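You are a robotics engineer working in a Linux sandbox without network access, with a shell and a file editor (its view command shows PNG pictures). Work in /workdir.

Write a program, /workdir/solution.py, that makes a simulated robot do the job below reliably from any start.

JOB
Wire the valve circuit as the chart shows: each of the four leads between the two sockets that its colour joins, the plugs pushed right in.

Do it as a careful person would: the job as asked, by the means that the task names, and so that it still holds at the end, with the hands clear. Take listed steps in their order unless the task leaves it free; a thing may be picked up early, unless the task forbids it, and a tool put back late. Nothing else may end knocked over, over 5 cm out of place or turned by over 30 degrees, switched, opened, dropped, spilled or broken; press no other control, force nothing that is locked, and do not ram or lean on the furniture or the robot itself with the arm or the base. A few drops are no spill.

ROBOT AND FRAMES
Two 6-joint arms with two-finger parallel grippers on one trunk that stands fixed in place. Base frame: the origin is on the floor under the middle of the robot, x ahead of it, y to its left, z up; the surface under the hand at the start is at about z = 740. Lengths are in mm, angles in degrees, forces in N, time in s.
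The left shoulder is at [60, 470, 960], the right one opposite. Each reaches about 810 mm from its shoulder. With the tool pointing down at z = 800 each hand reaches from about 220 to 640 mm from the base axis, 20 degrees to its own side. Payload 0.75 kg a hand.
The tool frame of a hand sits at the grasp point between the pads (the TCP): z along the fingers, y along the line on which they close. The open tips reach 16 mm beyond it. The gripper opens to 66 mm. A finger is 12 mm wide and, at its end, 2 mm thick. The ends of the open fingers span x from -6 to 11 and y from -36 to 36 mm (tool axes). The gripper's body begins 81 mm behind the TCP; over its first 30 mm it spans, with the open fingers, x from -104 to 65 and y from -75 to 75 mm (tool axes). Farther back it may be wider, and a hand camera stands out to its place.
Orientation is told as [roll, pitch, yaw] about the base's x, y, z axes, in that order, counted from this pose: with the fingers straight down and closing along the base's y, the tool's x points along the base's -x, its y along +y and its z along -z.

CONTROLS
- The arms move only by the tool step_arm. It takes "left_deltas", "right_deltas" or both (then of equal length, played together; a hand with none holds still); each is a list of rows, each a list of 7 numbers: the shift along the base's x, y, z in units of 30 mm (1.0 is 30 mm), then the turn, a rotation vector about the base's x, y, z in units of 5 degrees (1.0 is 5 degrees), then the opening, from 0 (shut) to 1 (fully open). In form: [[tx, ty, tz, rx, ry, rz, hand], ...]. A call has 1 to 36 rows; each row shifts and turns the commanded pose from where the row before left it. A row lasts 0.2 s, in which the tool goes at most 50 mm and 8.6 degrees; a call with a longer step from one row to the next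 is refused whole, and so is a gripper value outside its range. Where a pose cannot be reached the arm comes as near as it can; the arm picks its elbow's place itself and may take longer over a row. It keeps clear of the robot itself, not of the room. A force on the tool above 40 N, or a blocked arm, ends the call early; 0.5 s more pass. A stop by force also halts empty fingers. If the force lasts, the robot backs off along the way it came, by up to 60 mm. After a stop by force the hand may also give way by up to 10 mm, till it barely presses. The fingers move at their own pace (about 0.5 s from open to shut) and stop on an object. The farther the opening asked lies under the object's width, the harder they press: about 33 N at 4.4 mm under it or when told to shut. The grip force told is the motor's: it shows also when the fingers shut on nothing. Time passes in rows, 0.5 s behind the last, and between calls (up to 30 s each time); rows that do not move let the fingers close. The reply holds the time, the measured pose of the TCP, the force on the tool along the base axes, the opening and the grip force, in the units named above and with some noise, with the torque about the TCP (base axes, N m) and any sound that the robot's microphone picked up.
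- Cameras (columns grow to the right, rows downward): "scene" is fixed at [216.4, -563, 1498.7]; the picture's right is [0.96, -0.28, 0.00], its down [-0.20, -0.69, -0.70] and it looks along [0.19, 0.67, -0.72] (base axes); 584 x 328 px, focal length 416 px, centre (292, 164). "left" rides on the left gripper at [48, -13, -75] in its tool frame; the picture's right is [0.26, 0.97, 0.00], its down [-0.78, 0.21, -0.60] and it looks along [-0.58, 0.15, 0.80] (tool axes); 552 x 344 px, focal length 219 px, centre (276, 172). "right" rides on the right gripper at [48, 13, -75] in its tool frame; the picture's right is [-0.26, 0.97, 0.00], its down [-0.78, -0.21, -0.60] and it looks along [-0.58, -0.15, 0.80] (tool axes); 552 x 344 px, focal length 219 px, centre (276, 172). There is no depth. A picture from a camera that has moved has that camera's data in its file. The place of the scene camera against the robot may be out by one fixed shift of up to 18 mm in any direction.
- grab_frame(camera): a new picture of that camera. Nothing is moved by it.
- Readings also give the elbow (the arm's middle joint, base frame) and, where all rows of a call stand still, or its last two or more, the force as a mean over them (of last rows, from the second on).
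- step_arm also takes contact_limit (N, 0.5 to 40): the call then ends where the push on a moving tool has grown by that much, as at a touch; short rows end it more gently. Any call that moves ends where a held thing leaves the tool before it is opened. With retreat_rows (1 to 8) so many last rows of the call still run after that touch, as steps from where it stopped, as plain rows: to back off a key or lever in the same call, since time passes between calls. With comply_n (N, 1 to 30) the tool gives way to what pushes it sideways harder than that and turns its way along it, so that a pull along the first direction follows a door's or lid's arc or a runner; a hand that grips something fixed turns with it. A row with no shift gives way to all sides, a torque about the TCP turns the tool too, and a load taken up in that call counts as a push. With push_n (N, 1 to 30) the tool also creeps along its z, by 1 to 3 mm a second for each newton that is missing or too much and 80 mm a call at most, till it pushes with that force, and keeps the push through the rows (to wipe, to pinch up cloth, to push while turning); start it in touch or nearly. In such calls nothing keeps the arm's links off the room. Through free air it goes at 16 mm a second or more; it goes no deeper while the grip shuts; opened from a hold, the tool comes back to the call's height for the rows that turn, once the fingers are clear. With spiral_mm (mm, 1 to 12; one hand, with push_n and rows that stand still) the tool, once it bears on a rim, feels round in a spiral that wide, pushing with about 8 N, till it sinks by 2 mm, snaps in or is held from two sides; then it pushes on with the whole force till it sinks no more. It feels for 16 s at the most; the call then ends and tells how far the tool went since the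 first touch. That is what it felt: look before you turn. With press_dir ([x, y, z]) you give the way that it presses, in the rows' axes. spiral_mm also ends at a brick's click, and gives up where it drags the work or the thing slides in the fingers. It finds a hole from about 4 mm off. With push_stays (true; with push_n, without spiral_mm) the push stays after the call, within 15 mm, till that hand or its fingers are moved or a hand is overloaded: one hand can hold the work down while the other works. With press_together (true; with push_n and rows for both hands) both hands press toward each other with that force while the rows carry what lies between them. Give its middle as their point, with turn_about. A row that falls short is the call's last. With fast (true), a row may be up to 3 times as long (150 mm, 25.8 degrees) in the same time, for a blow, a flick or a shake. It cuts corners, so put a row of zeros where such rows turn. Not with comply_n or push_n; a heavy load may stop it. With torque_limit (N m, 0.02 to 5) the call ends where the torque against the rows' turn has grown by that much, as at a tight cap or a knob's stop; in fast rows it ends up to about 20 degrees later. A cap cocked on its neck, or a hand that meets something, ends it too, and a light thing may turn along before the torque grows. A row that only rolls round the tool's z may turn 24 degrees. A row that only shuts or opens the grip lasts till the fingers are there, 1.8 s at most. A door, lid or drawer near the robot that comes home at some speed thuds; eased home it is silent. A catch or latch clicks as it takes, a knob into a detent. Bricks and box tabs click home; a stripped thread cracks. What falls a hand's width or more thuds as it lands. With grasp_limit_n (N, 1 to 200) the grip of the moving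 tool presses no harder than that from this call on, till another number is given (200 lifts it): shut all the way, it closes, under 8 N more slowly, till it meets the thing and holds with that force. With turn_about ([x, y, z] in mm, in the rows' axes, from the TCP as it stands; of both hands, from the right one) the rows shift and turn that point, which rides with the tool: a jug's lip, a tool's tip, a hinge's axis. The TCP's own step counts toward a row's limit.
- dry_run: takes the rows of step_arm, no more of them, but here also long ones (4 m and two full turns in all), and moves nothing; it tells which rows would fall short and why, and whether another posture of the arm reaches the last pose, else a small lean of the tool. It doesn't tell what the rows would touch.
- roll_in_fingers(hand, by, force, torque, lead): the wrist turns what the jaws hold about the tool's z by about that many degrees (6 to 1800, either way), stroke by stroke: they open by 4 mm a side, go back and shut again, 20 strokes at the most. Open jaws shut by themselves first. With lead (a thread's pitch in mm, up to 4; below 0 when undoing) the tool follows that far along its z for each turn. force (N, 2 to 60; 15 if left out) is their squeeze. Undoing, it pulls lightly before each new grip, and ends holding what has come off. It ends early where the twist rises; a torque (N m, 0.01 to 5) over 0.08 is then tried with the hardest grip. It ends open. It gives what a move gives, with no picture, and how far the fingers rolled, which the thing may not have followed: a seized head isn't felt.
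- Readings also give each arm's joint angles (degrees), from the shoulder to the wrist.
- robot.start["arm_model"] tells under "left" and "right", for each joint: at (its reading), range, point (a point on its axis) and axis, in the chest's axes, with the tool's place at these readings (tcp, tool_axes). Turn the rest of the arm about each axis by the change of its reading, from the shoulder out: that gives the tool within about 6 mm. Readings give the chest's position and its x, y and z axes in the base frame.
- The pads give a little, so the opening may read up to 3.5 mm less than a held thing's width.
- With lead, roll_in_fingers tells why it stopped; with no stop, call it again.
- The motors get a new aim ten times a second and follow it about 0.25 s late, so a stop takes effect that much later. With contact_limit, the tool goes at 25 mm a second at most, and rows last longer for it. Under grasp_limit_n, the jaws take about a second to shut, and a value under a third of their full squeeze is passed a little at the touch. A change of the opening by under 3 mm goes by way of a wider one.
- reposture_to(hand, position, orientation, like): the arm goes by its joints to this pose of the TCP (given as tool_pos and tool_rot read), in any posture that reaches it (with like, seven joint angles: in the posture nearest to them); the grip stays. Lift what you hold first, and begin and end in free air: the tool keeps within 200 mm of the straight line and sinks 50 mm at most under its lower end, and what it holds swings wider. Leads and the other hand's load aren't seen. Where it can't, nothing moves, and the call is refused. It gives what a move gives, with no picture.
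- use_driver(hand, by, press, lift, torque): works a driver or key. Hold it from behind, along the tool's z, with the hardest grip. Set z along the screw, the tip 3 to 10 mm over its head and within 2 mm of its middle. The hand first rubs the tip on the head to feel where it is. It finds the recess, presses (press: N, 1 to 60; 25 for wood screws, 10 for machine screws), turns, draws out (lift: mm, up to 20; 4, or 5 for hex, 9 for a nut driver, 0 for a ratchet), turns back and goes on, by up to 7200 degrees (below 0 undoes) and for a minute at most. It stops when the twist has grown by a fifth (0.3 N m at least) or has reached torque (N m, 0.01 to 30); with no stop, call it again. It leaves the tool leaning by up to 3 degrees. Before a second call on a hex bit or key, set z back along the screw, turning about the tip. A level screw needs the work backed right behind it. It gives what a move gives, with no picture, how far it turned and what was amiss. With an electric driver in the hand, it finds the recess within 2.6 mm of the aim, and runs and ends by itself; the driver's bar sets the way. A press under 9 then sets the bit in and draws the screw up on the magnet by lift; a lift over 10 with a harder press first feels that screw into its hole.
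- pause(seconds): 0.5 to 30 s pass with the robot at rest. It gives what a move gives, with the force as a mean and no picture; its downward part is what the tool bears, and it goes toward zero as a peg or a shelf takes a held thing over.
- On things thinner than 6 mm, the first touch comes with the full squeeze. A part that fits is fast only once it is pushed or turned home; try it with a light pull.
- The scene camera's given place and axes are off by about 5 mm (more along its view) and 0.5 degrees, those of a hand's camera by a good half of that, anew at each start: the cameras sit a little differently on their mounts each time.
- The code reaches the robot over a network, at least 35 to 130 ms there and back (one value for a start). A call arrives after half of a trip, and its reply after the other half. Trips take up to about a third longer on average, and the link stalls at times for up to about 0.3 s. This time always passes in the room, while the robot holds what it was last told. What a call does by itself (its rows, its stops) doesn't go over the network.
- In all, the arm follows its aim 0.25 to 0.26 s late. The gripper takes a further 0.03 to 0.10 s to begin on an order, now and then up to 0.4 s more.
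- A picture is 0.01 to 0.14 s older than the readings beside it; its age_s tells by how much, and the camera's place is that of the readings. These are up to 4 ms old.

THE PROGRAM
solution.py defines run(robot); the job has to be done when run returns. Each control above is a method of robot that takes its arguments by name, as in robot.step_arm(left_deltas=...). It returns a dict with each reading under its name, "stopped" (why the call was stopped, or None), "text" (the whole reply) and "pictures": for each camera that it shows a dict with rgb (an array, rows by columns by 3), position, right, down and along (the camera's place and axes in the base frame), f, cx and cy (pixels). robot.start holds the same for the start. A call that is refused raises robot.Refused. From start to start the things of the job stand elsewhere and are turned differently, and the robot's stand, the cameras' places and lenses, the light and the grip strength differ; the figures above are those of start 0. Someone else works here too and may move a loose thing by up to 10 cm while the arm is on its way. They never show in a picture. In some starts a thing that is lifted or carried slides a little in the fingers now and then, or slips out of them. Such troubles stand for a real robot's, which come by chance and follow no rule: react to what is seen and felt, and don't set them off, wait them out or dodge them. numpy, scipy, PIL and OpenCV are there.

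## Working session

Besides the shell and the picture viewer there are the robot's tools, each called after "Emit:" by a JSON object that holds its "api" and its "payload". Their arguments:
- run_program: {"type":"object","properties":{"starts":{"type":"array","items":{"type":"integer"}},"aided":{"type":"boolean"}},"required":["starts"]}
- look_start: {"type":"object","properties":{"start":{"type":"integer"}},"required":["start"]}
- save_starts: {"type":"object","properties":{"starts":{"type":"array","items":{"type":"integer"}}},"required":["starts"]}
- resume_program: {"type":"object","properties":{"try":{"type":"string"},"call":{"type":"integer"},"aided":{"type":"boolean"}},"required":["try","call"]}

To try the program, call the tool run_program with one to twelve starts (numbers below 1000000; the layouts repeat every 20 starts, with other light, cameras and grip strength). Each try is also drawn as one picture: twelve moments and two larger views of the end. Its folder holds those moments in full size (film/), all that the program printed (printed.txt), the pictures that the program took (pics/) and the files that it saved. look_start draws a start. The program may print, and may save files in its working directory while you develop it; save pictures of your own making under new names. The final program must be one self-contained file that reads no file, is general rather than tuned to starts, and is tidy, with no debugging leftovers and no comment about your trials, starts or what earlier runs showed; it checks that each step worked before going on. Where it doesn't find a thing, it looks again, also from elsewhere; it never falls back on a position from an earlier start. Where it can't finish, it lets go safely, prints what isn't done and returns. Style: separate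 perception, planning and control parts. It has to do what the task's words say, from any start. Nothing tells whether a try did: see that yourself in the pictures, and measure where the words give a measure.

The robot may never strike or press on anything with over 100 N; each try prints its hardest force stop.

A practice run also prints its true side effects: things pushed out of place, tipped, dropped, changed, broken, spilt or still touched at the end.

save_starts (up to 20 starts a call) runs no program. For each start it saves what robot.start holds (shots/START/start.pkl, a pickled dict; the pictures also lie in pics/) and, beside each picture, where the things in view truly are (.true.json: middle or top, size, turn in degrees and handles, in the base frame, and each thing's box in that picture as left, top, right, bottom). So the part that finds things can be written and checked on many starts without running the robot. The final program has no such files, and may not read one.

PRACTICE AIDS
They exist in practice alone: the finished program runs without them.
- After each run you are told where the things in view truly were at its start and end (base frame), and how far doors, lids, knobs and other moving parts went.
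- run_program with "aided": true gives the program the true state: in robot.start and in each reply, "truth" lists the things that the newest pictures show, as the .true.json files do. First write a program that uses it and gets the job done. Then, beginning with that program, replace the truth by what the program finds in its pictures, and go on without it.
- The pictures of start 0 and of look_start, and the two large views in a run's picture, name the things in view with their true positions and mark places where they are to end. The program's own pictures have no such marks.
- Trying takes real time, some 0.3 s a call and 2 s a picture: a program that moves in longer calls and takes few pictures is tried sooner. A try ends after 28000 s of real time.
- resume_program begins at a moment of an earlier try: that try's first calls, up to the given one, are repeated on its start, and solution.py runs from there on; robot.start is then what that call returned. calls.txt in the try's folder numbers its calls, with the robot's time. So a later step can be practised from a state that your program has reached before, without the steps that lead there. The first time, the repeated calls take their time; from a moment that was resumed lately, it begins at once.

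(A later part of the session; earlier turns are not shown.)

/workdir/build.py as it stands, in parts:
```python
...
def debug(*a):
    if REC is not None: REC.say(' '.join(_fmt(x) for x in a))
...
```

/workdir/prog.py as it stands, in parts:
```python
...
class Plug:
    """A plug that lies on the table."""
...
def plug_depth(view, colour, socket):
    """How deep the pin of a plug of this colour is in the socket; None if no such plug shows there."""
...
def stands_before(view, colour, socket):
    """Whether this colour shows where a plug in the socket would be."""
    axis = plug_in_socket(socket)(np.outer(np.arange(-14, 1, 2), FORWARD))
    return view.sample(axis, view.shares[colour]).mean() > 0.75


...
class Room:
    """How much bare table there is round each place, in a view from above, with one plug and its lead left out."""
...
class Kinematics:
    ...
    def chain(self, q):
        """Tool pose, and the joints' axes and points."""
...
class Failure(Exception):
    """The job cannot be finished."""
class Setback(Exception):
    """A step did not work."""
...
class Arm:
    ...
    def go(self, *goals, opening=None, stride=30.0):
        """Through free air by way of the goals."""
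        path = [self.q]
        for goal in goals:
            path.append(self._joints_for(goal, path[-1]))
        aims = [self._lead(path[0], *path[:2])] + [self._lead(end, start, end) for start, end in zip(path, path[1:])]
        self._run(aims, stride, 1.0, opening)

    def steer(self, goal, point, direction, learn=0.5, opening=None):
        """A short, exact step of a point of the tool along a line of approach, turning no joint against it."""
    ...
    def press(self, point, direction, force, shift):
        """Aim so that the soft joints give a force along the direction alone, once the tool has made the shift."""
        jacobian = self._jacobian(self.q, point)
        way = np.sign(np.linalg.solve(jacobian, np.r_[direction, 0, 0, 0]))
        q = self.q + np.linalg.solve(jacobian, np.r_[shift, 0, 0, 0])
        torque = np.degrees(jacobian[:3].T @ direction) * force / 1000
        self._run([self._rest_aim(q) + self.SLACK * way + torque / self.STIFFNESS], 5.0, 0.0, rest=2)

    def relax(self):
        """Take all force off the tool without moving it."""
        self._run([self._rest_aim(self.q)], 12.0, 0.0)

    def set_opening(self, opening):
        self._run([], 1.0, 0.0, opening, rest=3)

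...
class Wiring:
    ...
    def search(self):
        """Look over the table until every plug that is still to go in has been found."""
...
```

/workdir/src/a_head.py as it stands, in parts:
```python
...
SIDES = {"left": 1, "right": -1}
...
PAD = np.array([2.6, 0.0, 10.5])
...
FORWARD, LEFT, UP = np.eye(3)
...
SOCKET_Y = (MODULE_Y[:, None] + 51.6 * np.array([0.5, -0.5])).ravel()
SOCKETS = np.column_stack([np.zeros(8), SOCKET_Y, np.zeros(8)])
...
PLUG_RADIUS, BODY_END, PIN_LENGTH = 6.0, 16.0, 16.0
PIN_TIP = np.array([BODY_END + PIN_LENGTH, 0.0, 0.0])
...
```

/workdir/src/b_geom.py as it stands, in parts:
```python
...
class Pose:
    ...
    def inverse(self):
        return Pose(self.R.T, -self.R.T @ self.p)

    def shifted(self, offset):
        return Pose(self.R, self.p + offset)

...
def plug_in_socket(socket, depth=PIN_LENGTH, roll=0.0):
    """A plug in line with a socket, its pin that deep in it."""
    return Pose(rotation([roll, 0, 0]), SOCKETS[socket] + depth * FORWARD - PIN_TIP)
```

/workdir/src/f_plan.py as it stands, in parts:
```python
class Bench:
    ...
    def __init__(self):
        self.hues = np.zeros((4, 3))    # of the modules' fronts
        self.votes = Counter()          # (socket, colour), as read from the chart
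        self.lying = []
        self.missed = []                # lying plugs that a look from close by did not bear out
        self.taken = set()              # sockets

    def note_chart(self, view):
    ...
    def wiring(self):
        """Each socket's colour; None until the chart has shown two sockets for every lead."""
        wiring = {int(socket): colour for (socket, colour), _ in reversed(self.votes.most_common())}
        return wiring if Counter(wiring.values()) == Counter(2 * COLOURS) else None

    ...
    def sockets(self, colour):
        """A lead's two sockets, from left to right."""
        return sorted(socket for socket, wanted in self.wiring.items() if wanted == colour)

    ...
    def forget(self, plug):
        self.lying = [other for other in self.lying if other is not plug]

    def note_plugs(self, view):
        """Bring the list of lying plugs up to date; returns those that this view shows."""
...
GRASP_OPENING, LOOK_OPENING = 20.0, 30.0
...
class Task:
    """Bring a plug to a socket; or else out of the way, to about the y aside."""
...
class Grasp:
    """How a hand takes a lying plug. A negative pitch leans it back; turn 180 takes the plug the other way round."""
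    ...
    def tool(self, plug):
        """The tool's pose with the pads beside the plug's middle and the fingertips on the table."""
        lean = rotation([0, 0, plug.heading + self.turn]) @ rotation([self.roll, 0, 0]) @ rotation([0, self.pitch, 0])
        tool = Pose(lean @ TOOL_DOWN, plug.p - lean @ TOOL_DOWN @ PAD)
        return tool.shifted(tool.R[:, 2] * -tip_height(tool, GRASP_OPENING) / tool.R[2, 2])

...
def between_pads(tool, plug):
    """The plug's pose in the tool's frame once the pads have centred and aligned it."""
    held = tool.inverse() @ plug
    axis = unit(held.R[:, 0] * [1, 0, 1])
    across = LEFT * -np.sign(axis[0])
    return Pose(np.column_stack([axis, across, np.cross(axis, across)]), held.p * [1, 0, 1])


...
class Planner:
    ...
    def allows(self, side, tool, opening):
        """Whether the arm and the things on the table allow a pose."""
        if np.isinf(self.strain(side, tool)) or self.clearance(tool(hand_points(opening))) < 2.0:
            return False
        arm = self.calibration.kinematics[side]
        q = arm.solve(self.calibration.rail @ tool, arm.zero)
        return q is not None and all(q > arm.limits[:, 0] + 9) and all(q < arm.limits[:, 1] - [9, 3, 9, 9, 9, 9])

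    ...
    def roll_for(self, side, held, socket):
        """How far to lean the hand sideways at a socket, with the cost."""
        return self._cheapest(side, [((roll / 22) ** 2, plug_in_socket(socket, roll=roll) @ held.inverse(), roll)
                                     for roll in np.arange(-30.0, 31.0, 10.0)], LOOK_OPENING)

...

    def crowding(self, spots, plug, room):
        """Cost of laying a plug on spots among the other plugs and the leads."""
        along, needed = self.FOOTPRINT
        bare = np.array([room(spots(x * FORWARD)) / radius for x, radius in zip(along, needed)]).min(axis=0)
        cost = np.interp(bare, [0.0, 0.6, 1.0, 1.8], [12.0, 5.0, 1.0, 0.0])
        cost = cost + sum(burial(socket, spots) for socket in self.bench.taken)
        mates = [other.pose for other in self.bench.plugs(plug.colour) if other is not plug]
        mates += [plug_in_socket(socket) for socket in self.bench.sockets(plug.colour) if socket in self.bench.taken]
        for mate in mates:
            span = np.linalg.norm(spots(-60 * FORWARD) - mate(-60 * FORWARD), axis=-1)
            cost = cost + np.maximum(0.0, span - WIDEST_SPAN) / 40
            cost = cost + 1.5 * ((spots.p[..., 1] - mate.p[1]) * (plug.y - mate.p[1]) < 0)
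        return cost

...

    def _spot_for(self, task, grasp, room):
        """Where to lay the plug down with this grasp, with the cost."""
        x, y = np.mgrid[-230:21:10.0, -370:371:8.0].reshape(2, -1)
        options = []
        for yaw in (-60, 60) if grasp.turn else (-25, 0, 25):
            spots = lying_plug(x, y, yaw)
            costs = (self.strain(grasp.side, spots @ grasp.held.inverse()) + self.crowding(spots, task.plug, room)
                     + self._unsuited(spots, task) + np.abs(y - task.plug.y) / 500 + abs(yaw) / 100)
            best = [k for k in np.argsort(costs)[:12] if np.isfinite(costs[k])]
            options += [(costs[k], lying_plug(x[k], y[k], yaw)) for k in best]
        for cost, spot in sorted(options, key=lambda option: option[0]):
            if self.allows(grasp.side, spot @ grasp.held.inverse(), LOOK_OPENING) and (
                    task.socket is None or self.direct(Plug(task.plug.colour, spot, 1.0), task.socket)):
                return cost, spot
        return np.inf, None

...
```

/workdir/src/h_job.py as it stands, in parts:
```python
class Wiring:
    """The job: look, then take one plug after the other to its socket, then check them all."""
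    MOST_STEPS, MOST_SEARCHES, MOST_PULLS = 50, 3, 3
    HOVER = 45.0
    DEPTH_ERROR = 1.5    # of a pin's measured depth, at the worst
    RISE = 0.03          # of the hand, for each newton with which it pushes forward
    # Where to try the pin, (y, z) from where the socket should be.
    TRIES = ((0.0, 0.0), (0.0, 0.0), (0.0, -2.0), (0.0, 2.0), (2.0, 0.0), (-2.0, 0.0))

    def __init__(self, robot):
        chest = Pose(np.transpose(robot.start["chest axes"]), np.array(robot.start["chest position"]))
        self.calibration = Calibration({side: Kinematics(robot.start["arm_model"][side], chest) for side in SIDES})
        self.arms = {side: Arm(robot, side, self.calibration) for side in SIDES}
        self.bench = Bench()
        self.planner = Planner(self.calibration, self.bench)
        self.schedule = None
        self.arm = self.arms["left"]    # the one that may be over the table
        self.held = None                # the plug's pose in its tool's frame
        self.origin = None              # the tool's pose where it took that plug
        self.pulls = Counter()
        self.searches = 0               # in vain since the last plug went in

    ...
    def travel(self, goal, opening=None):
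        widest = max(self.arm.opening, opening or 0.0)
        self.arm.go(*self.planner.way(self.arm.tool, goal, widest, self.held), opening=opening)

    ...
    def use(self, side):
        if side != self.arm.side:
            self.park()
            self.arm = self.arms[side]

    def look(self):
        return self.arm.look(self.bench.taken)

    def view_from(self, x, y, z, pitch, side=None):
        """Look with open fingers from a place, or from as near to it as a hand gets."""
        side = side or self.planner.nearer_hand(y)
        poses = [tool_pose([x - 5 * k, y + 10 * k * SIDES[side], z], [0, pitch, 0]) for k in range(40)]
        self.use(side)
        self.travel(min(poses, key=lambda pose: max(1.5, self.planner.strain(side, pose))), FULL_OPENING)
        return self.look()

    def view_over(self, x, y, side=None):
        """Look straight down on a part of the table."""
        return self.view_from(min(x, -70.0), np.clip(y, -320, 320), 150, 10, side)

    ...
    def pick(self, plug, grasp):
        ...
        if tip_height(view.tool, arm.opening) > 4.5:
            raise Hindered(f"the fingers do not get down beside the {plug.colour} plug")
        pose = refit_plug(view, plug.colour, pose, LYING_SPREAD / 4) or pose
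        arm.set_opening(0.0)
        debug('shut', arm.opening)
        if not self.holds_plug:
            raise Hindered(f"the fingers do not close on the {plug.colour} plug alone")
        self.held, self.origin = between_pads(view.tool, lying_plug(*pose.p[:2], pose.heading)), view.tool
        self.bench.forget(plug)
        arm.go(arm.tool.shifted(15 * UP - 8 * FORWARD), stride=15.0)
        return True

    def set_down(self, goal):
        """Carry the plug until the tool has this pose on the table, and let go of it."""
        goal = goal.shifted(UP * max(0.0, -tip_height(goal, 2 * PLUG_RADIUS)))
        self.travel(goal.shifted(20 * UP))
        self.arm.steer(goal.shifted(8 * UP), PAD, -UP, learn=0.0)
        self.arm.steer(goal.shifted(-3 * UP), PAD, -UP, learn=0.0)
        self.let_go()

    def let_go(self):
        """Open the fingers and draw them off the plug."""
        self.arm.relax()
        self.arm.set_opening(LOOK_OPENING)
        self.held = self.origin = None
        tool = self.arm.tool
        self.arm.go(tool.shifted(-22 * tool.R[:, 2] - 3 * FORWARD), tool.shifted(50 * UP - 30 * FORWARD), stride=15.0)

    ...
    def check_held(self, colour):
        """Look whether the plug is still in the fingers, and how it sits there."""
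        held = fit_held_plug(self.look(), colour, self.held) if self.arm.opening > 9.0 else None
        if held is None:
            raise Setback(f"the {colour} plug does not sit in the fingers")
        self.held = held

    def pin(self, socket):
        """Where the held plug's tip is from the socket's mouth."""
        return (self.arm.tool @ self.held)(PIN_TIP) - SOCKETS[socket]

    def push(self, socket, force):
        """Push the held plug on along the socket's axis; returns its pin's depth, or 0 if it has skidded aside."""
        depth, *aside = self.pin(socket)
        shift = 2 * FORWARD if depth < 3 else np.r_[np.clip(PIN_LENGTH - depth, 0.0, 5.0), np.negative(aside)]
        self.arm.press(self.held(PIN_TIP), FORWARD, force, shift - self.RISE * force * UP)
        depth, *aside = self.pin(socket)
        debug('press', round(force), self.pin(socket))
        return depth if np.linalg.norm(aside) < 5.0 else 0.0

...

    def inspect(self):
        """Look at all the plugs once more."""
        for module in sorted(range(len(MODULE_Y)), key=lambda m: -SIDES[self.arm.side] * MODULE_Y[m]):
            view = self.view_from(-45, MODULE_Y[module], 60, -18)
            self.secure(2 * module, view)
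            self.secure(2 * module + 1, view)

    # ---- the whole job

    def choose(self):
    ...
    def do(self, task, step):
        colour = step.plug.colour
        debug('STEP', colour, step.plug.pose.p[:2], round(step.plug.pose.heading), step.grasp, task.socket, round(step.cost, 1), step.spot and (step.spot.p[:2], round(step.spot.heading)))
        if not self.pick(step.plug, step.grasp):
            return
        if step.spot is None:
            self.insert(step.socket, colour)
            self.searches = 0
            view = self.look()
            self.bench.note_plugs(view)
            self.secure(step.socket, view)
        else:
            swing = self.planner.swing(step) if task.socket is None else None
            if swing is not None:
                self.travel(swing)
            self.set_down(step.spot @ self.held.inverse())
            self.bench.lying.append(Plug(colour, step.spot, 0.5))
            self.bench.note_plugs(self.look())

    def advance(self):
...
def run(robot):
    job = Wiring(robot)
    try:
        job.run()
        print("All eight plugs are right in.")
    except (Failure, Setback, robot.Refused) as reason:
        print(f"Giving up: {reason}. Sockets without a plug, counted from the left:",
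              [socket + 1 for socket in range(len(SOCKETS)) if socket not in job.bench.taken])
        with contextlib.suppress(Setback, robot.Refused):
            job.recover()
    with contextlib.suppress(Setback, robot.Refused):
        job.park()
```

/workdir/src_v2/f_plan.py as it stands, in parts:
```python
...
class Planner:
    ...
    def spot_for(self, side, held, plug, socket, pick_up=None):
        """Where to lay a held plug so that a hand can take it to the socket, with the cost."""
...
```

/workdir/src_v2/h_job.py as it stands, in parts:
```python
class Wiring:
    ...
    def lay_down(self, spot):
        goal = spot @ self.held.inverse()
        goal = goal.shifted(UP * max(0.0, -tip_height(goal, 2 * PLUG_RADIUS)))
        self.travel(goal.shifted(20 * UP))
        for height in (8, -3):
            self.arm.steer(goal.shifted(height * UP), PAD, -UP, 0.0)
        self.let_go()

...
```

View /workdir/view/z.png

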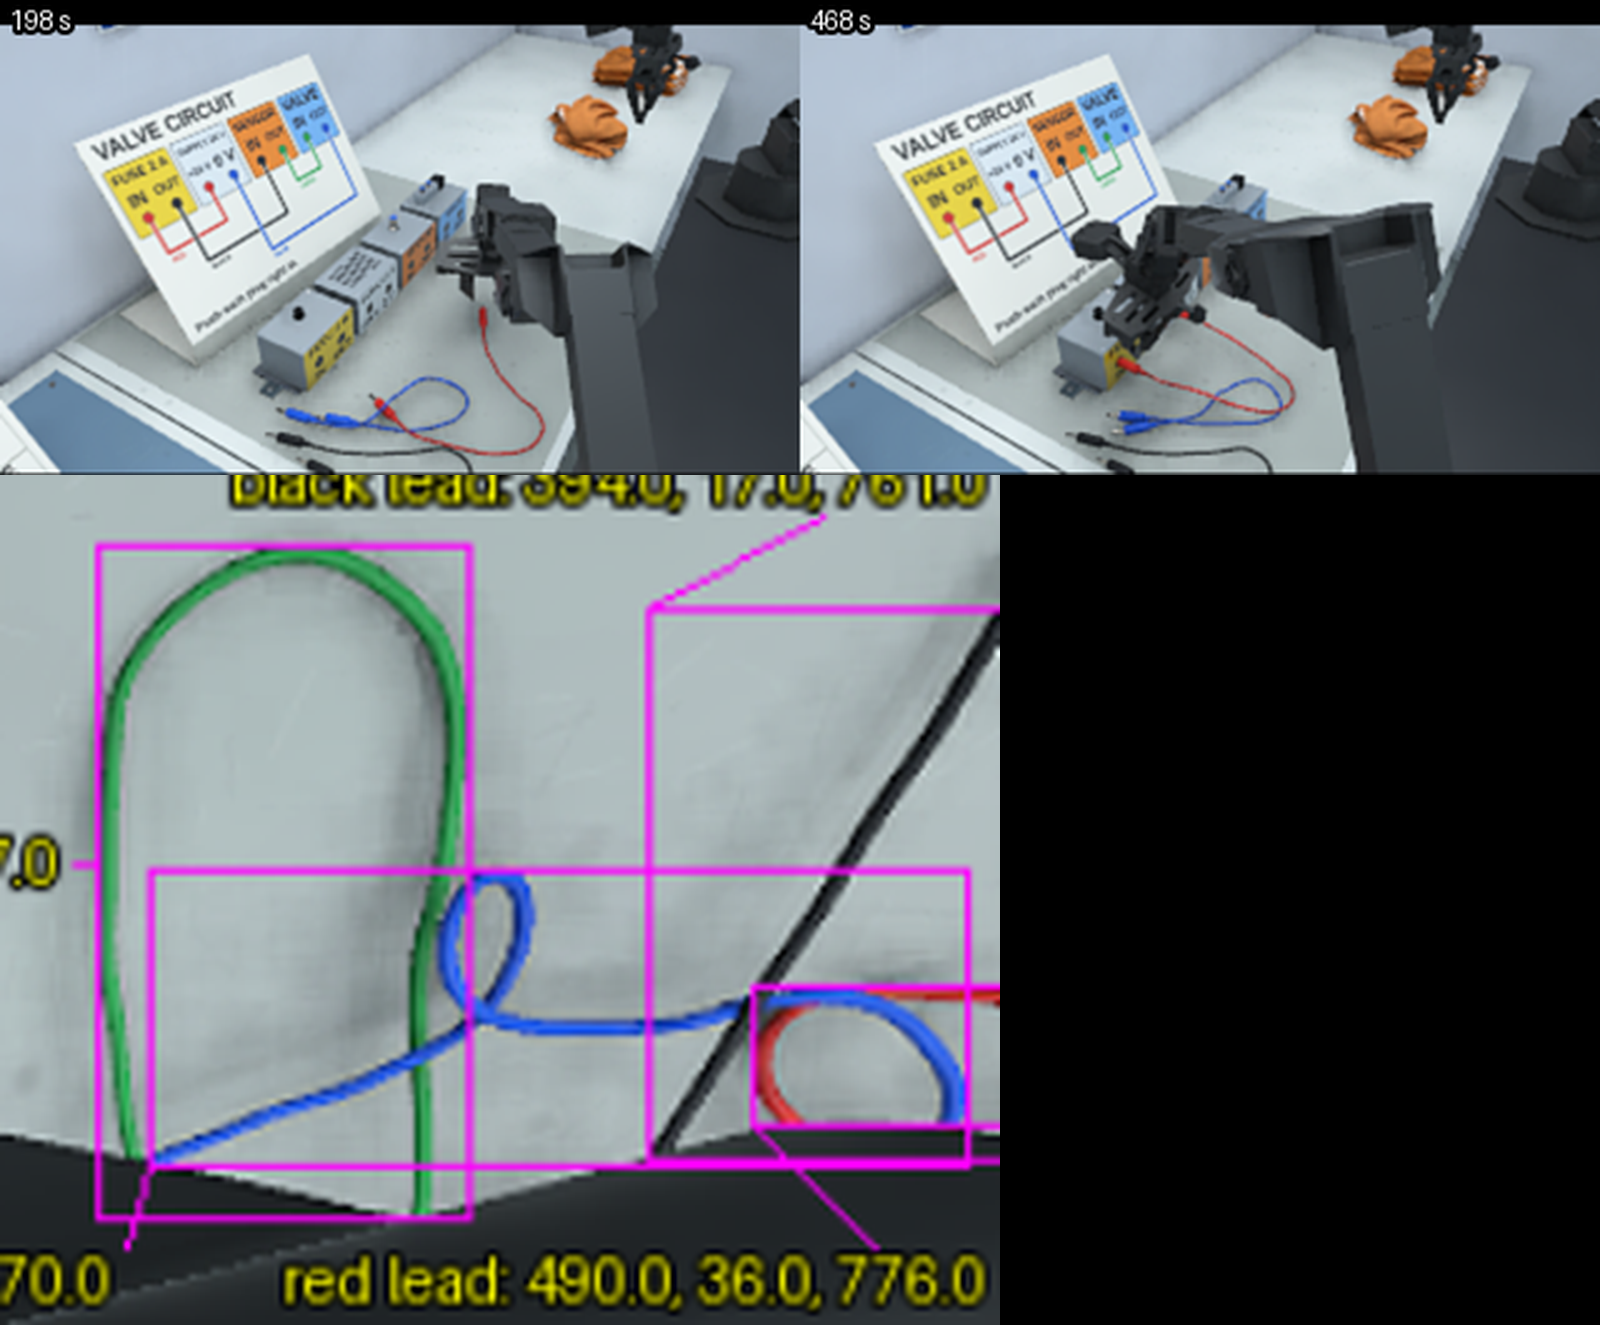

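```bash
cd /workdir && cat > t_aside.py <<'EOF'
import sys,re,glob,numpy as np
for run in sys.argv[1:]:
    r,s=run.split('_'); T=open(f'runs/{int(r):03d}_start{s}/debug.txt').read().split('\n'); cur=None; print(run)
    for l in T:
        m=re.search(r"STEP.*side='(\w).*pitch=(\S+), roll=(\S+),.*\) (\d) ",l)
        if m: head=f'{m[1]}{m[4]} {float(m[2]):3.0f}'
        m=re.search(r'(touch|press (\d+)) \[\s*(\S+)\s+(\S+)\s+(\S+?)\s*\]',l)
        if m:
            if m[1]=='touch': cur=head
            if cur: cur+=' %s:%.1f(%.1f,%.1f)'%(m[2] or 't',*map(float,m.groups()[2:]))
        if 'regrip' in l and cur: cur+=' |'
        m=re.search(r'depth \d \w+ (\S+)',l)
        if m and cur: print(' ',cur,'=>',m[1]); cur=None
EOF
python3 t_aside.py 26_117 26_39 26_148 22_117 21_39
```

```text
26_117
  r5 -12 t:1.2(1.0,-0.5) 6:5.8(0.1,0.4) 10:11.8(-0.3,0.8) 12:16.9(-0.1,0.9) 14:17.3(-0.1,0.8) | 12:16.3(-0.2,0.0) 14:16.3(-0.3,0.0) => 16.85
  r6 -12 t:1.0(0.2,-0.8) 6:5.6(0.1,0.2) 10:11.8(0.1,1.1) 12:16.9(0.2,1.0) 14:17.0(0.3,1.1) | 12:16.2(0.2,0.1) 14:16.4(0.1,0.1) => 16.93
  r7 -12 t:0.5(-0.1,-0.8) 6:4.5(-0.1,0.4) 10:10.6(-0.2,1.3) 12:15.7(0.2,1.4) 14:15.7(0.3,1.3) | 12:16.2(-0.6,0.2) 14:16.1(-0.5,0.2) => 16.83
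  r3 -12 t:0.1(0.6,-0.7) 6:4.4(0.8,0.8) 10:10.0(0.7,1.0) 12:11.7(1.1,0.9) 14:16.2(1.0,1.7) | 12:16.2(0.9,0.1) 14:16.1(1.0,0.0) => 16.29
  r4 -20 t:-0.5(1.2,-0.7) 6:4.2(0.6,0.9) 10:9.6(0.6,0.9) 12:11.6(0.9,1.0) 14:14.7(1.0,1.2) | 12:15.4(0.5,0.0) 14:15.5(0.3,-0.0) => 15.98
  l1 -12 t:2.0(0.1,0.3) 6:5.2(0.4,0.1) 10:10.8(0.1,0.4) 12:15.6(0.3,0.2) 14:16.9(0.4,0.4) | 12:16.3(0.1,-0.1) 14:16.4(0.2,-0.1) => 16.72
  r2 -20 t:-0.3(0.8,0.1) 6:5.8(0.2,1.6) 10:10.9(0.2,1.6) 12:15.2(0.3,1.8) 14:15.2(0.3,1.8) | 12:15.3(0.5,0.3) 14:15.3(0.5,0.3) => 16.38
  r0 -28 t:0.1(1.0,0.5) 6:3.1(1.4,1.4) 10:8.8(1.3,1.7) 12:11.0(1.7,1.8) 14:12.8(1.4,1.9) | 12:13.1(2.1,1.0) 14:14.0(1.7,1.3) 15:15.1(2.1,1.4) 17:15.3(2.1,1.3) => 15.59
26_39
  l0 -12 t:0.7(-0.4,0.3) 6:2.2(-0.3,-0.6) 10:8.2(-0.5,2.6) 12:11.1(-0.7,3.2) 14:12.7(-1.2,3.0) | 12:14.7(0.8,0.3) 15:17.1(0.6,0.9) 19:17.3(0.5,0.9) => 17.30
  r2 -20 t:1.8(1.0,0.1) 6:4.2(0.8,0.3) 10:10.5(1.1,0.4) 12:14.8(1.1,0.0) 14:15.7(1.3,0.1) | 12:15.8(1.0,0.0) 15:15.9(1.1,0.1) => 16.88
  r5 -12 t:0.1(0.4,0.6) 6:3.3(0.8,-0.6) 10:10.4(0.8,0.1) 12:15.4(0.9,0.2) 14:16.3(1.2,0.3) | 12:16.3(0.6,-0.4) 15:16.5(0.7,-0.4) => 16.93
  r6 -12 t:1.6(0.5,-0.1) 6:4.1(0.6,-0.7) 10:10.9(0.9,0.7) 12:16.6(1.1,0.4) 14:16.9(1.2,0.1) | 12:16.4(0.7,-0.2) 15:16.5(0.9,-0.5) => 17.14
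  r3 -12 t:1.8(0.6,0.3) 6:5.3(0.5,-0.2) 10:11.8(0.7,-0.3) 12:15.7(0.9,-0.3) 14:16.9(1.0,-0.5) | 12:16.4(0.5,-0.2) 15:16.6(0.6,-0.2) => 17.04
  r7 -20 t:1.3(0.8,-0.6) 6:3.8(1.1,-0.7) 10:10.3(1.3,0.9) 12:15.9(1.3,0.8) 14:15.9(1.5,0.6) | 12:15.9(-0.1,-0.3) 15:16.0(-0.0,-0.4) => 16.95
  r4 -20 t:1.8(1.0,-0.1) 6:4.4(1.4,-0.4) 10:9.7(1.2,-0.2) 12:13.3(1.5,-0.3) 14:14.8(1.5,-0.0) | 12:16.0(0.0,-0.3) 15:16.1(0.2,-0.5) => 16.27
  l1 -20 t:0.4(-0.7,-0.1) 6:3.7(-0.7,0.2) 10:9.9(-0.4,1.0) 12:13.2(-0.5,0.6) 14:13.7(-0.5,0.6) | 12:17.2(1.2,-0.5) 15:17.3(1.1,-0.6) => 16.81
26_148
  l2 -20 t:1.9(-0.3,0.6) 6:7.0(-0.3,0.9) 10:11.1(-0.7,1.2) 12:15.7(-0.9,1.1) 14:15.8(-1.0,1.3) | 12:16.1(0.0,0.0) 14:16.1(-0.1,0.3) => 16.22
  l0 -12 t:1.6(-0.3,-0.4) 6:5.9(-0.4,0.2) 10:11.6(-0.3,1.1) 12:16.9(-0.3,1.2) 14:17.4(-0.4,1.3) | 12:16.0(0.6,0.2) 14:16.1(0.7,0.3) => 16.81
  r5 -12 t:1.4(0.8,-0.5) 6:6.0(0.1,0.1) 10:12.2(0.1,1.4) 12:16.3(0.4,1.4) 14:17.6(0.5,1.5) | 12:16.3(-0.5,0.1) 14:16.4(-0.4,0.0) => 16.96
  r6 -12 t:2.5(0.0,0.1) 6:5.1(-0.3,0.3) 10:12.0(-0.1,2.3) 12:16.7(0.2,1.9) 14:16.8(0.3,1.9) | 12:16.3(-1.1,0.1) 14:16.4(-1.0,0.1) => 17.13
  l3 -20 t:0.8(-0.6,-0.0) 6:6.0(1.1,1.1) 10:12.1(0.6,2.0) 12:13.8(-0.1,0.3) 14:14.4(0.1,1.1) | 12:14.7(-0.4,1.1) 14:15.4(-0.3,1.5) 15:17.7(-0.1,2.6) 17:19.7(0.3,3.4) => 13.53
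  r7 -12 t:1.5(0.4,0.2) 6:5.4(0.2,0.0) 10:11.7(-0.1,1.6) 12:16.6(0.0,1.4) 14:16.7(0.2,1.3) | 12:16.3(-1.0,0.1) 14:16.3(-1.1,0.1) => 17.19
  l1 -12 t:1.0(-1.8,-0.0) 6:1.6(-1.8,0.4) 10:8.3(-0.4,3.1) 12:11.6(-0.4,2.5) 14:14.8(-0.5,1.8) | 12:17.3(0.6,0.9) 14:17.8(0.7,0.9) 15:17.6(0.5,1.0) => 16.20
  r4 -12 t:1.8(0.5,0.3) 6:5.9(0.0,1.3) 10:12.3(0.4,2.1) 12:16.8(0.5,1.8) 14:17.2(0.7,1.8) | 12:16.3(-0.7,0.1) 14:16.4(-0.6,0.1) => 16.41
22_117
  r5 -12 t:0.9(0.6,-0.1) 6:4.6(0.3,0.2) 10:11.7(0.3,1.3) 14:16.5(0.6,2.2) | 12:16.3(-0.4,0.1) 17:16.3(-0.3,0.1) => 16.97
  r6 -12 t:1.7(0.4,0.0) 6:4.9(0.0,0.6) 10:12.1(-0.1,1.5) 14:15.7(-0.1,2.6) | 12:16.2(0.1,0.3) 17:17.1(0.0,0.6) 20:17.2(0.1,0.7) => 16.95
  r7 -12 t:1.5(-0.0,0.2) 6:4.7(0.3,0.4) 10:11.6(0.5,1.9) 14:16.0(0.4,2.8) | 12:16.2(-0.1,0.2) 17:16.3(-0.1,0.3) => 16.82
  r3 -12 t:0.1(0.7,-0.9) 6:5.2(0.6,0.2) 10:11.8(0.7,0.7) 14:16.1(0.7,1.1) | 12:16.3(0.6,0.1) 17:16.4(0.5,0.3) => 16.77
  r4 -20 t:0.3(0.4,0.0) 6:4.3(0.2,0.8) 10:11.2(0.5,1.0) 14:15.8(0.3,1.6) | 12:15.9(-0.2,0.1) 17:16.0(-0.0,0.2) => 16.39
  l1 -12 t:1.2(-0.3,-0.4) 6:5.6(0.3,0.4) 10:12.1(0.2,0.3) 14:17.0(0.4,1.0) | 12:16.3(-0.2,-0.1) 17:16.4(-0.2,-0.2) => 16.87
  r2 -20 t:-0.2(1.4,0.5) 6:5.2(0.5,1.3) 10:11.3(0.6,1.2) 14:15.3(0.7,1.4) | 12:15.5(0.7,0.2) 17:15.6(0.6,0.2) => 16.58
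  r0 -28 t:-0.2(1.2,-0.2) 6:3.6(0.7,1.1) 10:11.4(0.9,1.3) 14:15.3(0.6,1.4) | 12:15.7(0.9,0.4) 17:15.8(1.2,0.4) => 16.80
21_39
  l0 -12 t:1.4(-0.8,0.4) 6:3.9(-0.1,-0.3) 10:12.5(-0.2,-0.3) 14:17.0(-0.3,0.2) | 12:16.3(0.7,-0.2) 17:16.4(0.7,-0.3) 20:16.4(0.6,-0.3) => 17.11
  r2 -20 t:2.3(0.9,-0.4) 6:5.0(1.1,-0.3) 10:12.2(1.5,-0.6) 14:16.4(1.6,-0.5) | 12:16.4(1.5,0.0) 17:16.7(1.5,-0.0) 20:16.8(1.6,-0.1) => 16.70
  r5 -12 t:1.3(0.7,-0.1) 6:5.1(0.6,-0.4) 10:14.0(1.0,-0.8) 14:16.2(1.4,-0.7) | 12:16.2(0.9,-0.5) 17:16.4(1.1,-0.5) 20:16.6(1.3,-0.4) => 16.89
  r6 -12 t:1.9(0.2,-0.4) 6:5.8(0.5,-0.6) 10:11.6(0.7,-0.9) 14:15.9(0.9,-0.3) | 12:16.3(0.6,-0.2) 17:16.5(0.7,-0.2) 20:16.6(0.8,-0.3) => 16.95
  r3 -12 t:0.8(0.5,-0.5) 6:3.4(0.8,-0.2) 10:10.8(0.8,-0.1) 14:16.4(1.4,-0.3) | 12:16.6(0.4,-0.5) 17:16.9(0.9,-0.6) 20:17.0(1.1,-0.6) => 16.71
  r7 -20 t:0.7(1.2,-0.6) 6:1.6(1.4,-0.6) 10:4.4(1.6,-0.4) 14:12.1(1.8,0.2) | 12:14.8(0.2,-0.3) 17:15.0(0.4,-0.5) 20:15.0(0.5,-0.6) => 17.12
  r4 -20 t:1.2(0.9,-0.3) 6:2.8(1.4,-0.4) 10:8.1(1.6,0.4) 14:15.7(2.0,0.2) | 12:16.0(0.1,-0.2) 17:16.4(0.4,-0.4) 20:16.4(0.4,-0.4) => 16.53
  l1 -20 t:1.1(0.0,-0.4) 6:3.5(-0.8,-0.2) 10:12.1(-0.9,-0.2) 14:16.7(-1.0,-0.2) | 12:16.2(0.9,-0.2) 17:16.3(0.9,-0.3) 20:16.5(0.9,-0.3) => 16.53
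```

```bash
cd /workdir && rm -rf src_v5 && cp -r src src_v5 && python3 - <<'EOF'
def sub(path, old, new):
    s=open(path).read()
    assert s.count(old)==1, (path, s.count(old), old)
    open(path,'w').write(s.replace(old,new))
def between(path, a, b, new):
    s=open(path).read(); i=s.index(a); j=s.index(b,i)
    open(path,'w').write(s[:i]+new+s[j:])
J='src/h_job.py'
sub(J,'''    MOST_STEPS, MOST_SEARCHES, MOST_PULLS = 50, 3, 3
    HOVER = 45.0
    DEPTH_ERROR = 1.5    # of a pin's measured depth, at the worst
    RISE = 0.03          # of the hand, for each newton with which it pushes forward
''','''    MOST_STEPS, MOST_SEARCHES, MOST_PULLS, MOST_UNPLUGGINGS = 50, 3, 3, 2
    HOVER = 45.0
    RISE = 0.06    # of the hand, for each newton with which it pushes forward
    # How far short of its stop a pin may seem: at first, and after each further push.
    SHORT = (0.3, 0.5, 1.2)
''')
sub(J,'''        self.pulls = Counter()
''','''        self.pulls = Counter()          # for each lead
        self.unpluggings = Counter()    # for each socket
''')
sub(J,'''        self.bench.forget(plug)
        arm.go(arm.tool.shifted(15 * UP - 8 * FORWARD), stride=15.0)
        return True
''','''        self.bench.forget(plug)
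        arm.go(*self.planner.lift(arm.side, arm.tool, self.held), stride=12.0)
        return True
''')
between(J,'    def push(self, socket, force):','    def inspect(self):','''    def push(self, socket, force, farthest=8.0):
        """Push the held plug on along the socket's axis; returns its pin's depth, or 0 if it has skidded aside."""
        depth, *aside = self.pin(socket)
        shift = np.r_[np.clip(PIN_LENGTH - depth, 0.0, farthest), np.negative(aside) * (depth > 3)]
        self.arm.press(self.held(PIN_TIP), FORWARD, force, shift - self.RISE * force * UP)
        depth, *aside = self.pin(socket)
        debug('press', round(force), self.pin(socket))
        return depth if np.linalg.norm(aside) < 5.0 else 0.0

    def grip_in_socket(self, socket, depth):
        """Close the fingers on a plug in its socket; whether they hold it."""
        self.arm.set_opening(0.0)
        debug('regrip', self.arm.opening)
        self.held = between_pads(self.arm.tool, plug_in_socket(socket, depth))
        return self.holds_plug

    def push_home(self, socket, depth):
        """Take a fresh grip, which does not cock the plug, and push it to its stop as hard as the grip allows."""
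        if self.grip_in_socket(socket, depth):
            for force in np.linspace(12.0, np.clip(0.8 * self.arm.squeeze, 16.0, 22.0), 3):
                if not 0.0 < self.push(socket, force) < PIN_LENGTH + 3:
                    break
        self.let_go()

    def insert(self, socket, colour):
        arm = self.arm
        roll = self.planner.roll_for(arm.side, self.held, socket)[1] or 0.0

        def goal(depth, offset=(0.0, 0.0)):
            return plug_in_socket(socket, depth, roll).shifted(np.r_[0.0, offset]) @ self.held.inverse()

        self.travel(goal(-45))
        self.check_held(colour)
        for offset in self.TRIES:
            arm.go(goal(-22, offset))
            self.check_held(colour)
            tip = self.held(PIN_TIP)
            for depth in (-14, -8, -4, -3, -2):
                arm.steer(goal(depth, offset), tip, FORWARD)
                debug('steer', depth, self.pin(socket))
                if depth >= -4 and np.linalg.norm(self.pin(socket)[1:] - offset) < 0.9:
                    break
            arm.steer(goal(2, offset), tip, FORWARD, learn=0.0)
            debug('touch', self.pin(socket))
            if self.push(socket, 6, farthest=2.0) > 0.9 and self.push(socket, 10) > 3.0 and self.push(socket, 14) > 8.0:
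                self.bench.taken.add(socket)
                self.origin, depth = None, self.pin(socket)[0]
                arm.relax()
                arm.set_opening(GRASP_OPENING)
                return self.push_home(socket, min(depth, PIN_LENGTH))
            debug('MISS')
            self.back_off()
        raise Setback(f"the {colour} plug does not find its socket")

    def back_off(self):
        self.arm.relax()
        self.arm.go(self.arm.tool.shifted(-35 * FORWARD), stride=12.0)

    # ---- checking and mending

    def straddle(self, socket, depth):
        """Bring the open fingers to both sides of a plug in its socket."""
        grasp, goal = self.planner.hold_in_socket(socket, depth)
        down = goal.R[:, 2]
        self.use(grasp.side)
        self.travel(goal.shifted(-self.HOVER * down), LOOK_OPENING)
        self.look()
        for height in (25, 12, 0):
            self.arm.steer(goal.shifted(-height * down), PAD, down)
        return grasp

    def unplug(self, socket, depth):
        """Pull a plug out and lay it down, so that whatever is caught before it comes free."""
        plug = Plug(self.bench.wiring[socket], plug_in_socket(socket, depth), 1.0)
        room = Room(self.view_over(-140, plug.y), plug)
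        grasp = self.straddle(socket, depth)
        spot = self.planner.spot_for(Task(plug, socket), grasp, room)[1]
        debug('UNPLUG', socket, grasp, spot and (spot.p[:2], round(spot.heading)))
        if spot is None or not self.grip_in_socket(socket, depth):
            raise Setback(f"the {plug.colour} plug cannot be pulled out")
        self.arm.press(self.held(PIN_TIP), -FORWARD, 8.0, -depth * FORWARD)
        self.back_off()
        debug('out', self.pin(socket), self.arm.opening)
        if not self.holds_plug:
            raise Setback(f"the {plug.colour} plug has slipped out of the fingers")
        self.bench.taken.discard(socket)
        self.lay_down(plug.colour, spot)

    def depth_in(self, socket, view=None):
        """How deep the socket's plug is in, from this view or else from others."""
        colour = self.bench.wiring[socket]
        others = (self.view_from(x, SOCKET_Y[socket] + y, 55, -15) for x, y in ((-45, 0), (-65, 20), (-65, -20)))
        for view in itertools.chain([view] if view else [], others):
            depth = plug_depth(view, colour, socket) if view.on_rail else None
            debug('depth', socket, colour, depth)
            if depth is not None:
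                return depth
        if stands_before(view, colour, socket):
            return PIN_LENGTH - 1.0    # not measured: it passes only once it has been pushed again
        self.bench.taken.discard(socket)
        raise Setback(f"the {colour} plug does not show in its socket")

    def secure(self, socket, view):
        """See that the socket's plug is right in. If it is not, push it again, and in the end pull it out."""
        self.bench.right_in.discard(socket)
        depth = self.depth_in(socket, view)
        for pushes, short in enumerate(self.SHORT):
            if pushes:
                self.straddle(socket, depth)
                self.push_home(socket, depth)
                depth = self.depth_in(socket)
            if depth > PIN_LENGTH - short:
                return self.bench.right_in.add(socket)
        if self.unpluggings[socket] < self.MOST_UNPLUGGINGS:
            self.unpluggings[socket] += 1
            self.unplug(socket, depth)
            raise Setback(f"the {self.bench.wiring[socket]} plug did not go right in")

''')
sub(J,'''            self.secure(2 * module + 1, view)
''','''            self.secure(2 * module + 1, view)
        if len(self.bench.right_in) < len(SOCKETS):
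            raise Failure("a plug does not go right in")
''')
sub(J,'''            self.set_down(step.spot @ self.held.inverse())
            self.bench.lying.append(Plug(colour, step.spot, 0.5))
            self.bench.note_plugs(self.look())
''','''            self.lay_down(colour, step.spot)
''')
sub(J,'''    def let_go(self):
''','''    def lay_down(self, colour, spot):
        """Lay the held plug on a spot, and look where it has come to rest."""
        self.set_down(spot @ self.held.inverse())
        self.bench.lying.append(Plug(colour, spot, 0.5))
        self.bench.note_plugs(self.look())

    def let_go(self):
''')
sub(J,'''        print(f"Giving up: {reason}. Sockets without a plug, counted from the left:",
              [socket + 1 for socket in range(len(SOCKETS)) if socket not in job.bench.taken])
''','''        print(f"Giving up: {reason}. Sockets that have no plug right in, counted from the left:",
              [socket + 1 for socket in range(len(SOCKETS)) if socket not in job.bench.right_in])
''')
P='src/f_plan.py'
sub(P,'''        self.taken = set()              # sockets
''','''        self.taken = set()              # sockets with a plug
        self.right_in = set()           # sockets whose plug was seen at its stop
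''')
sub(P,'''    def crowding(self, spots, plug, room):
''','''    def hold_in_socket(self, socket, depth):
        """The grasp and the tool's pose for taking hold of a plug in its socket, a little deeper in the fingers."""
        options = []
        for grasp in (Grasp(side, -20.0) for side in SIDES):
            held = grasp.held.shifted([-3.0, 0.0, -3.0])
            cost, roll = self.roll_for(grasp.side, held, socket)
            options.append((cost, grasp, plug_in_socket(socket, depth, roll or 0.0) @ held.inverse()))
        return min(options, key=lambda option: option[0])[1:]

    def lift(self, side, tool, held):
        """Poses that raise a plug from the table, drawing its pin from under any lead first where there is room."""
        back = tool.shifted(3 * UP - 22 * (tool @ held).R[:, 0])
        poses = [back] if self.allows(side, back, 2 * PLUG_RADIUS) else [tool.shifted(6 * UP - 8 * FORWARD)]
        return poses + [poses[0].shifted(12 * UP)]

    def crowding(self, spots, plug, room):
''')
sub(P,'''        mates += [plug_in_socket(socket) for socket in self.bench.sockets(plug.colour) if socket in self.bench.taken]
''','''        mates += [plug_in_socket(socket) for socket in self.bench.sockets(plug.colour)
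                  if socket in self.bench.taken and abs(SOCKET_Y[socket] - plug.y) > 0.1]
''') if False else None
s=open(P).read(); open(P,'w').write(s.replace('_spot_for','spot_for'))
EOF
python3 build.py && python3 -c "import prog" && awk 'length>120 && !/debug\(/ {print FILENAME": "FNR": "length}' src/*.py; grep -n "DEPTH_ERROR\|push_again" src/*.py
```

```text
(no output)
```

```bash
cd /workdir && python3 - <<'EOF'
def sub(path, old, new):
    s=open(path).read()
    assert s.count(old)==1, (path, s.count(old), old)
    open(path,'w').write(s.replace(old,new))
J='src/h_job.py'
sub(J,'''        if not self.holds_plug:
            raise Setback(f"the {plug.colour} plug has slipped out of the fingers")
        self.bench.taken.discard(socket)
''','''        if not self.holds_plug or self.pin(socket)[0] > -5:
            raise Setback(f"the {plug.colour} plug does not come out with the fingers")
        self.bench.taken.discard(socket)
        self.origin = spot @ self.held.inverse()
''')
sub(J,'''        self.origin = None              # the tool's pose where it took that plug
''','''        self.origin = None              # the tool's pose in which that plug can be laid back
''')
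sub(J,'''                return self.bench.right_in.add(socket)
''','''                self.bench.right_in.add(socket)
                return
''')
EOF
python3 build.py dev && cat > faults.py <<'EOF'

# ---- dev only: pretend that some plugs are short, to exercise the unplugging
_depth_in=Wiring.depth_in
_calls=Counter()
def depth_in(self,socket,view=None):
    d=_depth_in(self,socket,view); _calls[socket]+=1
    if (socket in (0,7) and _calls[socket]<=3) or (socket==3 and 2<=_calls[socket]<=4):
        debug('PRETEND short',socket,d); return 14.7
    return d
Wiring.depth_in=depth_in
EOF
cat faults.py >> solution.py
```

```text
(no output)
```

Emit:
{"api": "run_program", "payload": {"starts": [148]}}

```text
start 148: the program ran to its end; ended at 1140 s after 782 calls; force stops 0; side effects: none; picture: runs/027_start148/film.png
truly, at the start (base frame, mm): red lead middle [280.0, -54.0, 745.0]; red plug middle [409.0, -40.0, 746.0], turned -95.0 degrees; red plug middle [403.0, -87.0, 747.0], turned -95.0 degrees; black lead middle [282.0, 77.0, 743.0]; black plug middle [394.0, 142.0, 746.0], turned -71.0 degrees; black plug middle [409.0, 96.0, 746.0], turned -71.0 degrees; green lead middle [270.0, -151.0, 743.0]; green plug middle [391.0, -195.0, 746.0], turned -120.0 degrees; green plug middle [367.0, -236.0, 746.0], turned -120.0 degrees; blue lead middle [369.0, -48.0, 743.0]; blue plug middle [480.0, 18.0, 746.0], turned -70.0 degrees; blue plug middle [496.0, -27.0, 746.0], turned -70.0 degrees; end cap middle [330.0, 377.0, 764.0], turned -20.0 degrees; small piston middle [447.0, 379.0, 755.0], turned -90.0 degrees; end cap middle [330.0, 435.0, 764.0], turned -55.0 degrees; cap stand middle [330.0, 435.0, 752.0], turned -90.0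 degrees
truly, at the end (base frame, mm): red lead middle [455.0, 18.0, 776.0]; red plug middle [512.0, 163.0, 780.0], turned -88.0 degrees; black lead middle [397.0, 1.0, 762.0]; black plug middle [512.0, 111.0, 780.0], turned -90.0 degrees; green lead middle [388.0, -171.0, 758.0]; blue plug middle [517.0, -255.0, 790.0], turned -163.0 degrees; blue plug middle [512.0, -263.0, 780.0], turned -92.0 degrees; end cap middle [330.0, 377.0, 764.0], turned -20.0 degrees; end cap middle [330.0, 435.0, 764.0], turned -55.0 degrees; cap stand middle [330.0, 435.0, 752.0], turned -90.0 degrees; end cap middle [330.0, 493.0, 764.0], turned -90.0 degrees
Setback: the red plug did not go right in.
Setback: a lead lies across the blue plug.
Setback: the blue plug did not go right in.
Setback: the blue plug did not go right in.
Setback: the right arm was stopped: stopped in row 1 (right hand): the held thing left the tool; the commanded pose is now the measured one.
Giving up: a plug is not to be found. Sockets that have no plug right in, counted from the left: [4]
```

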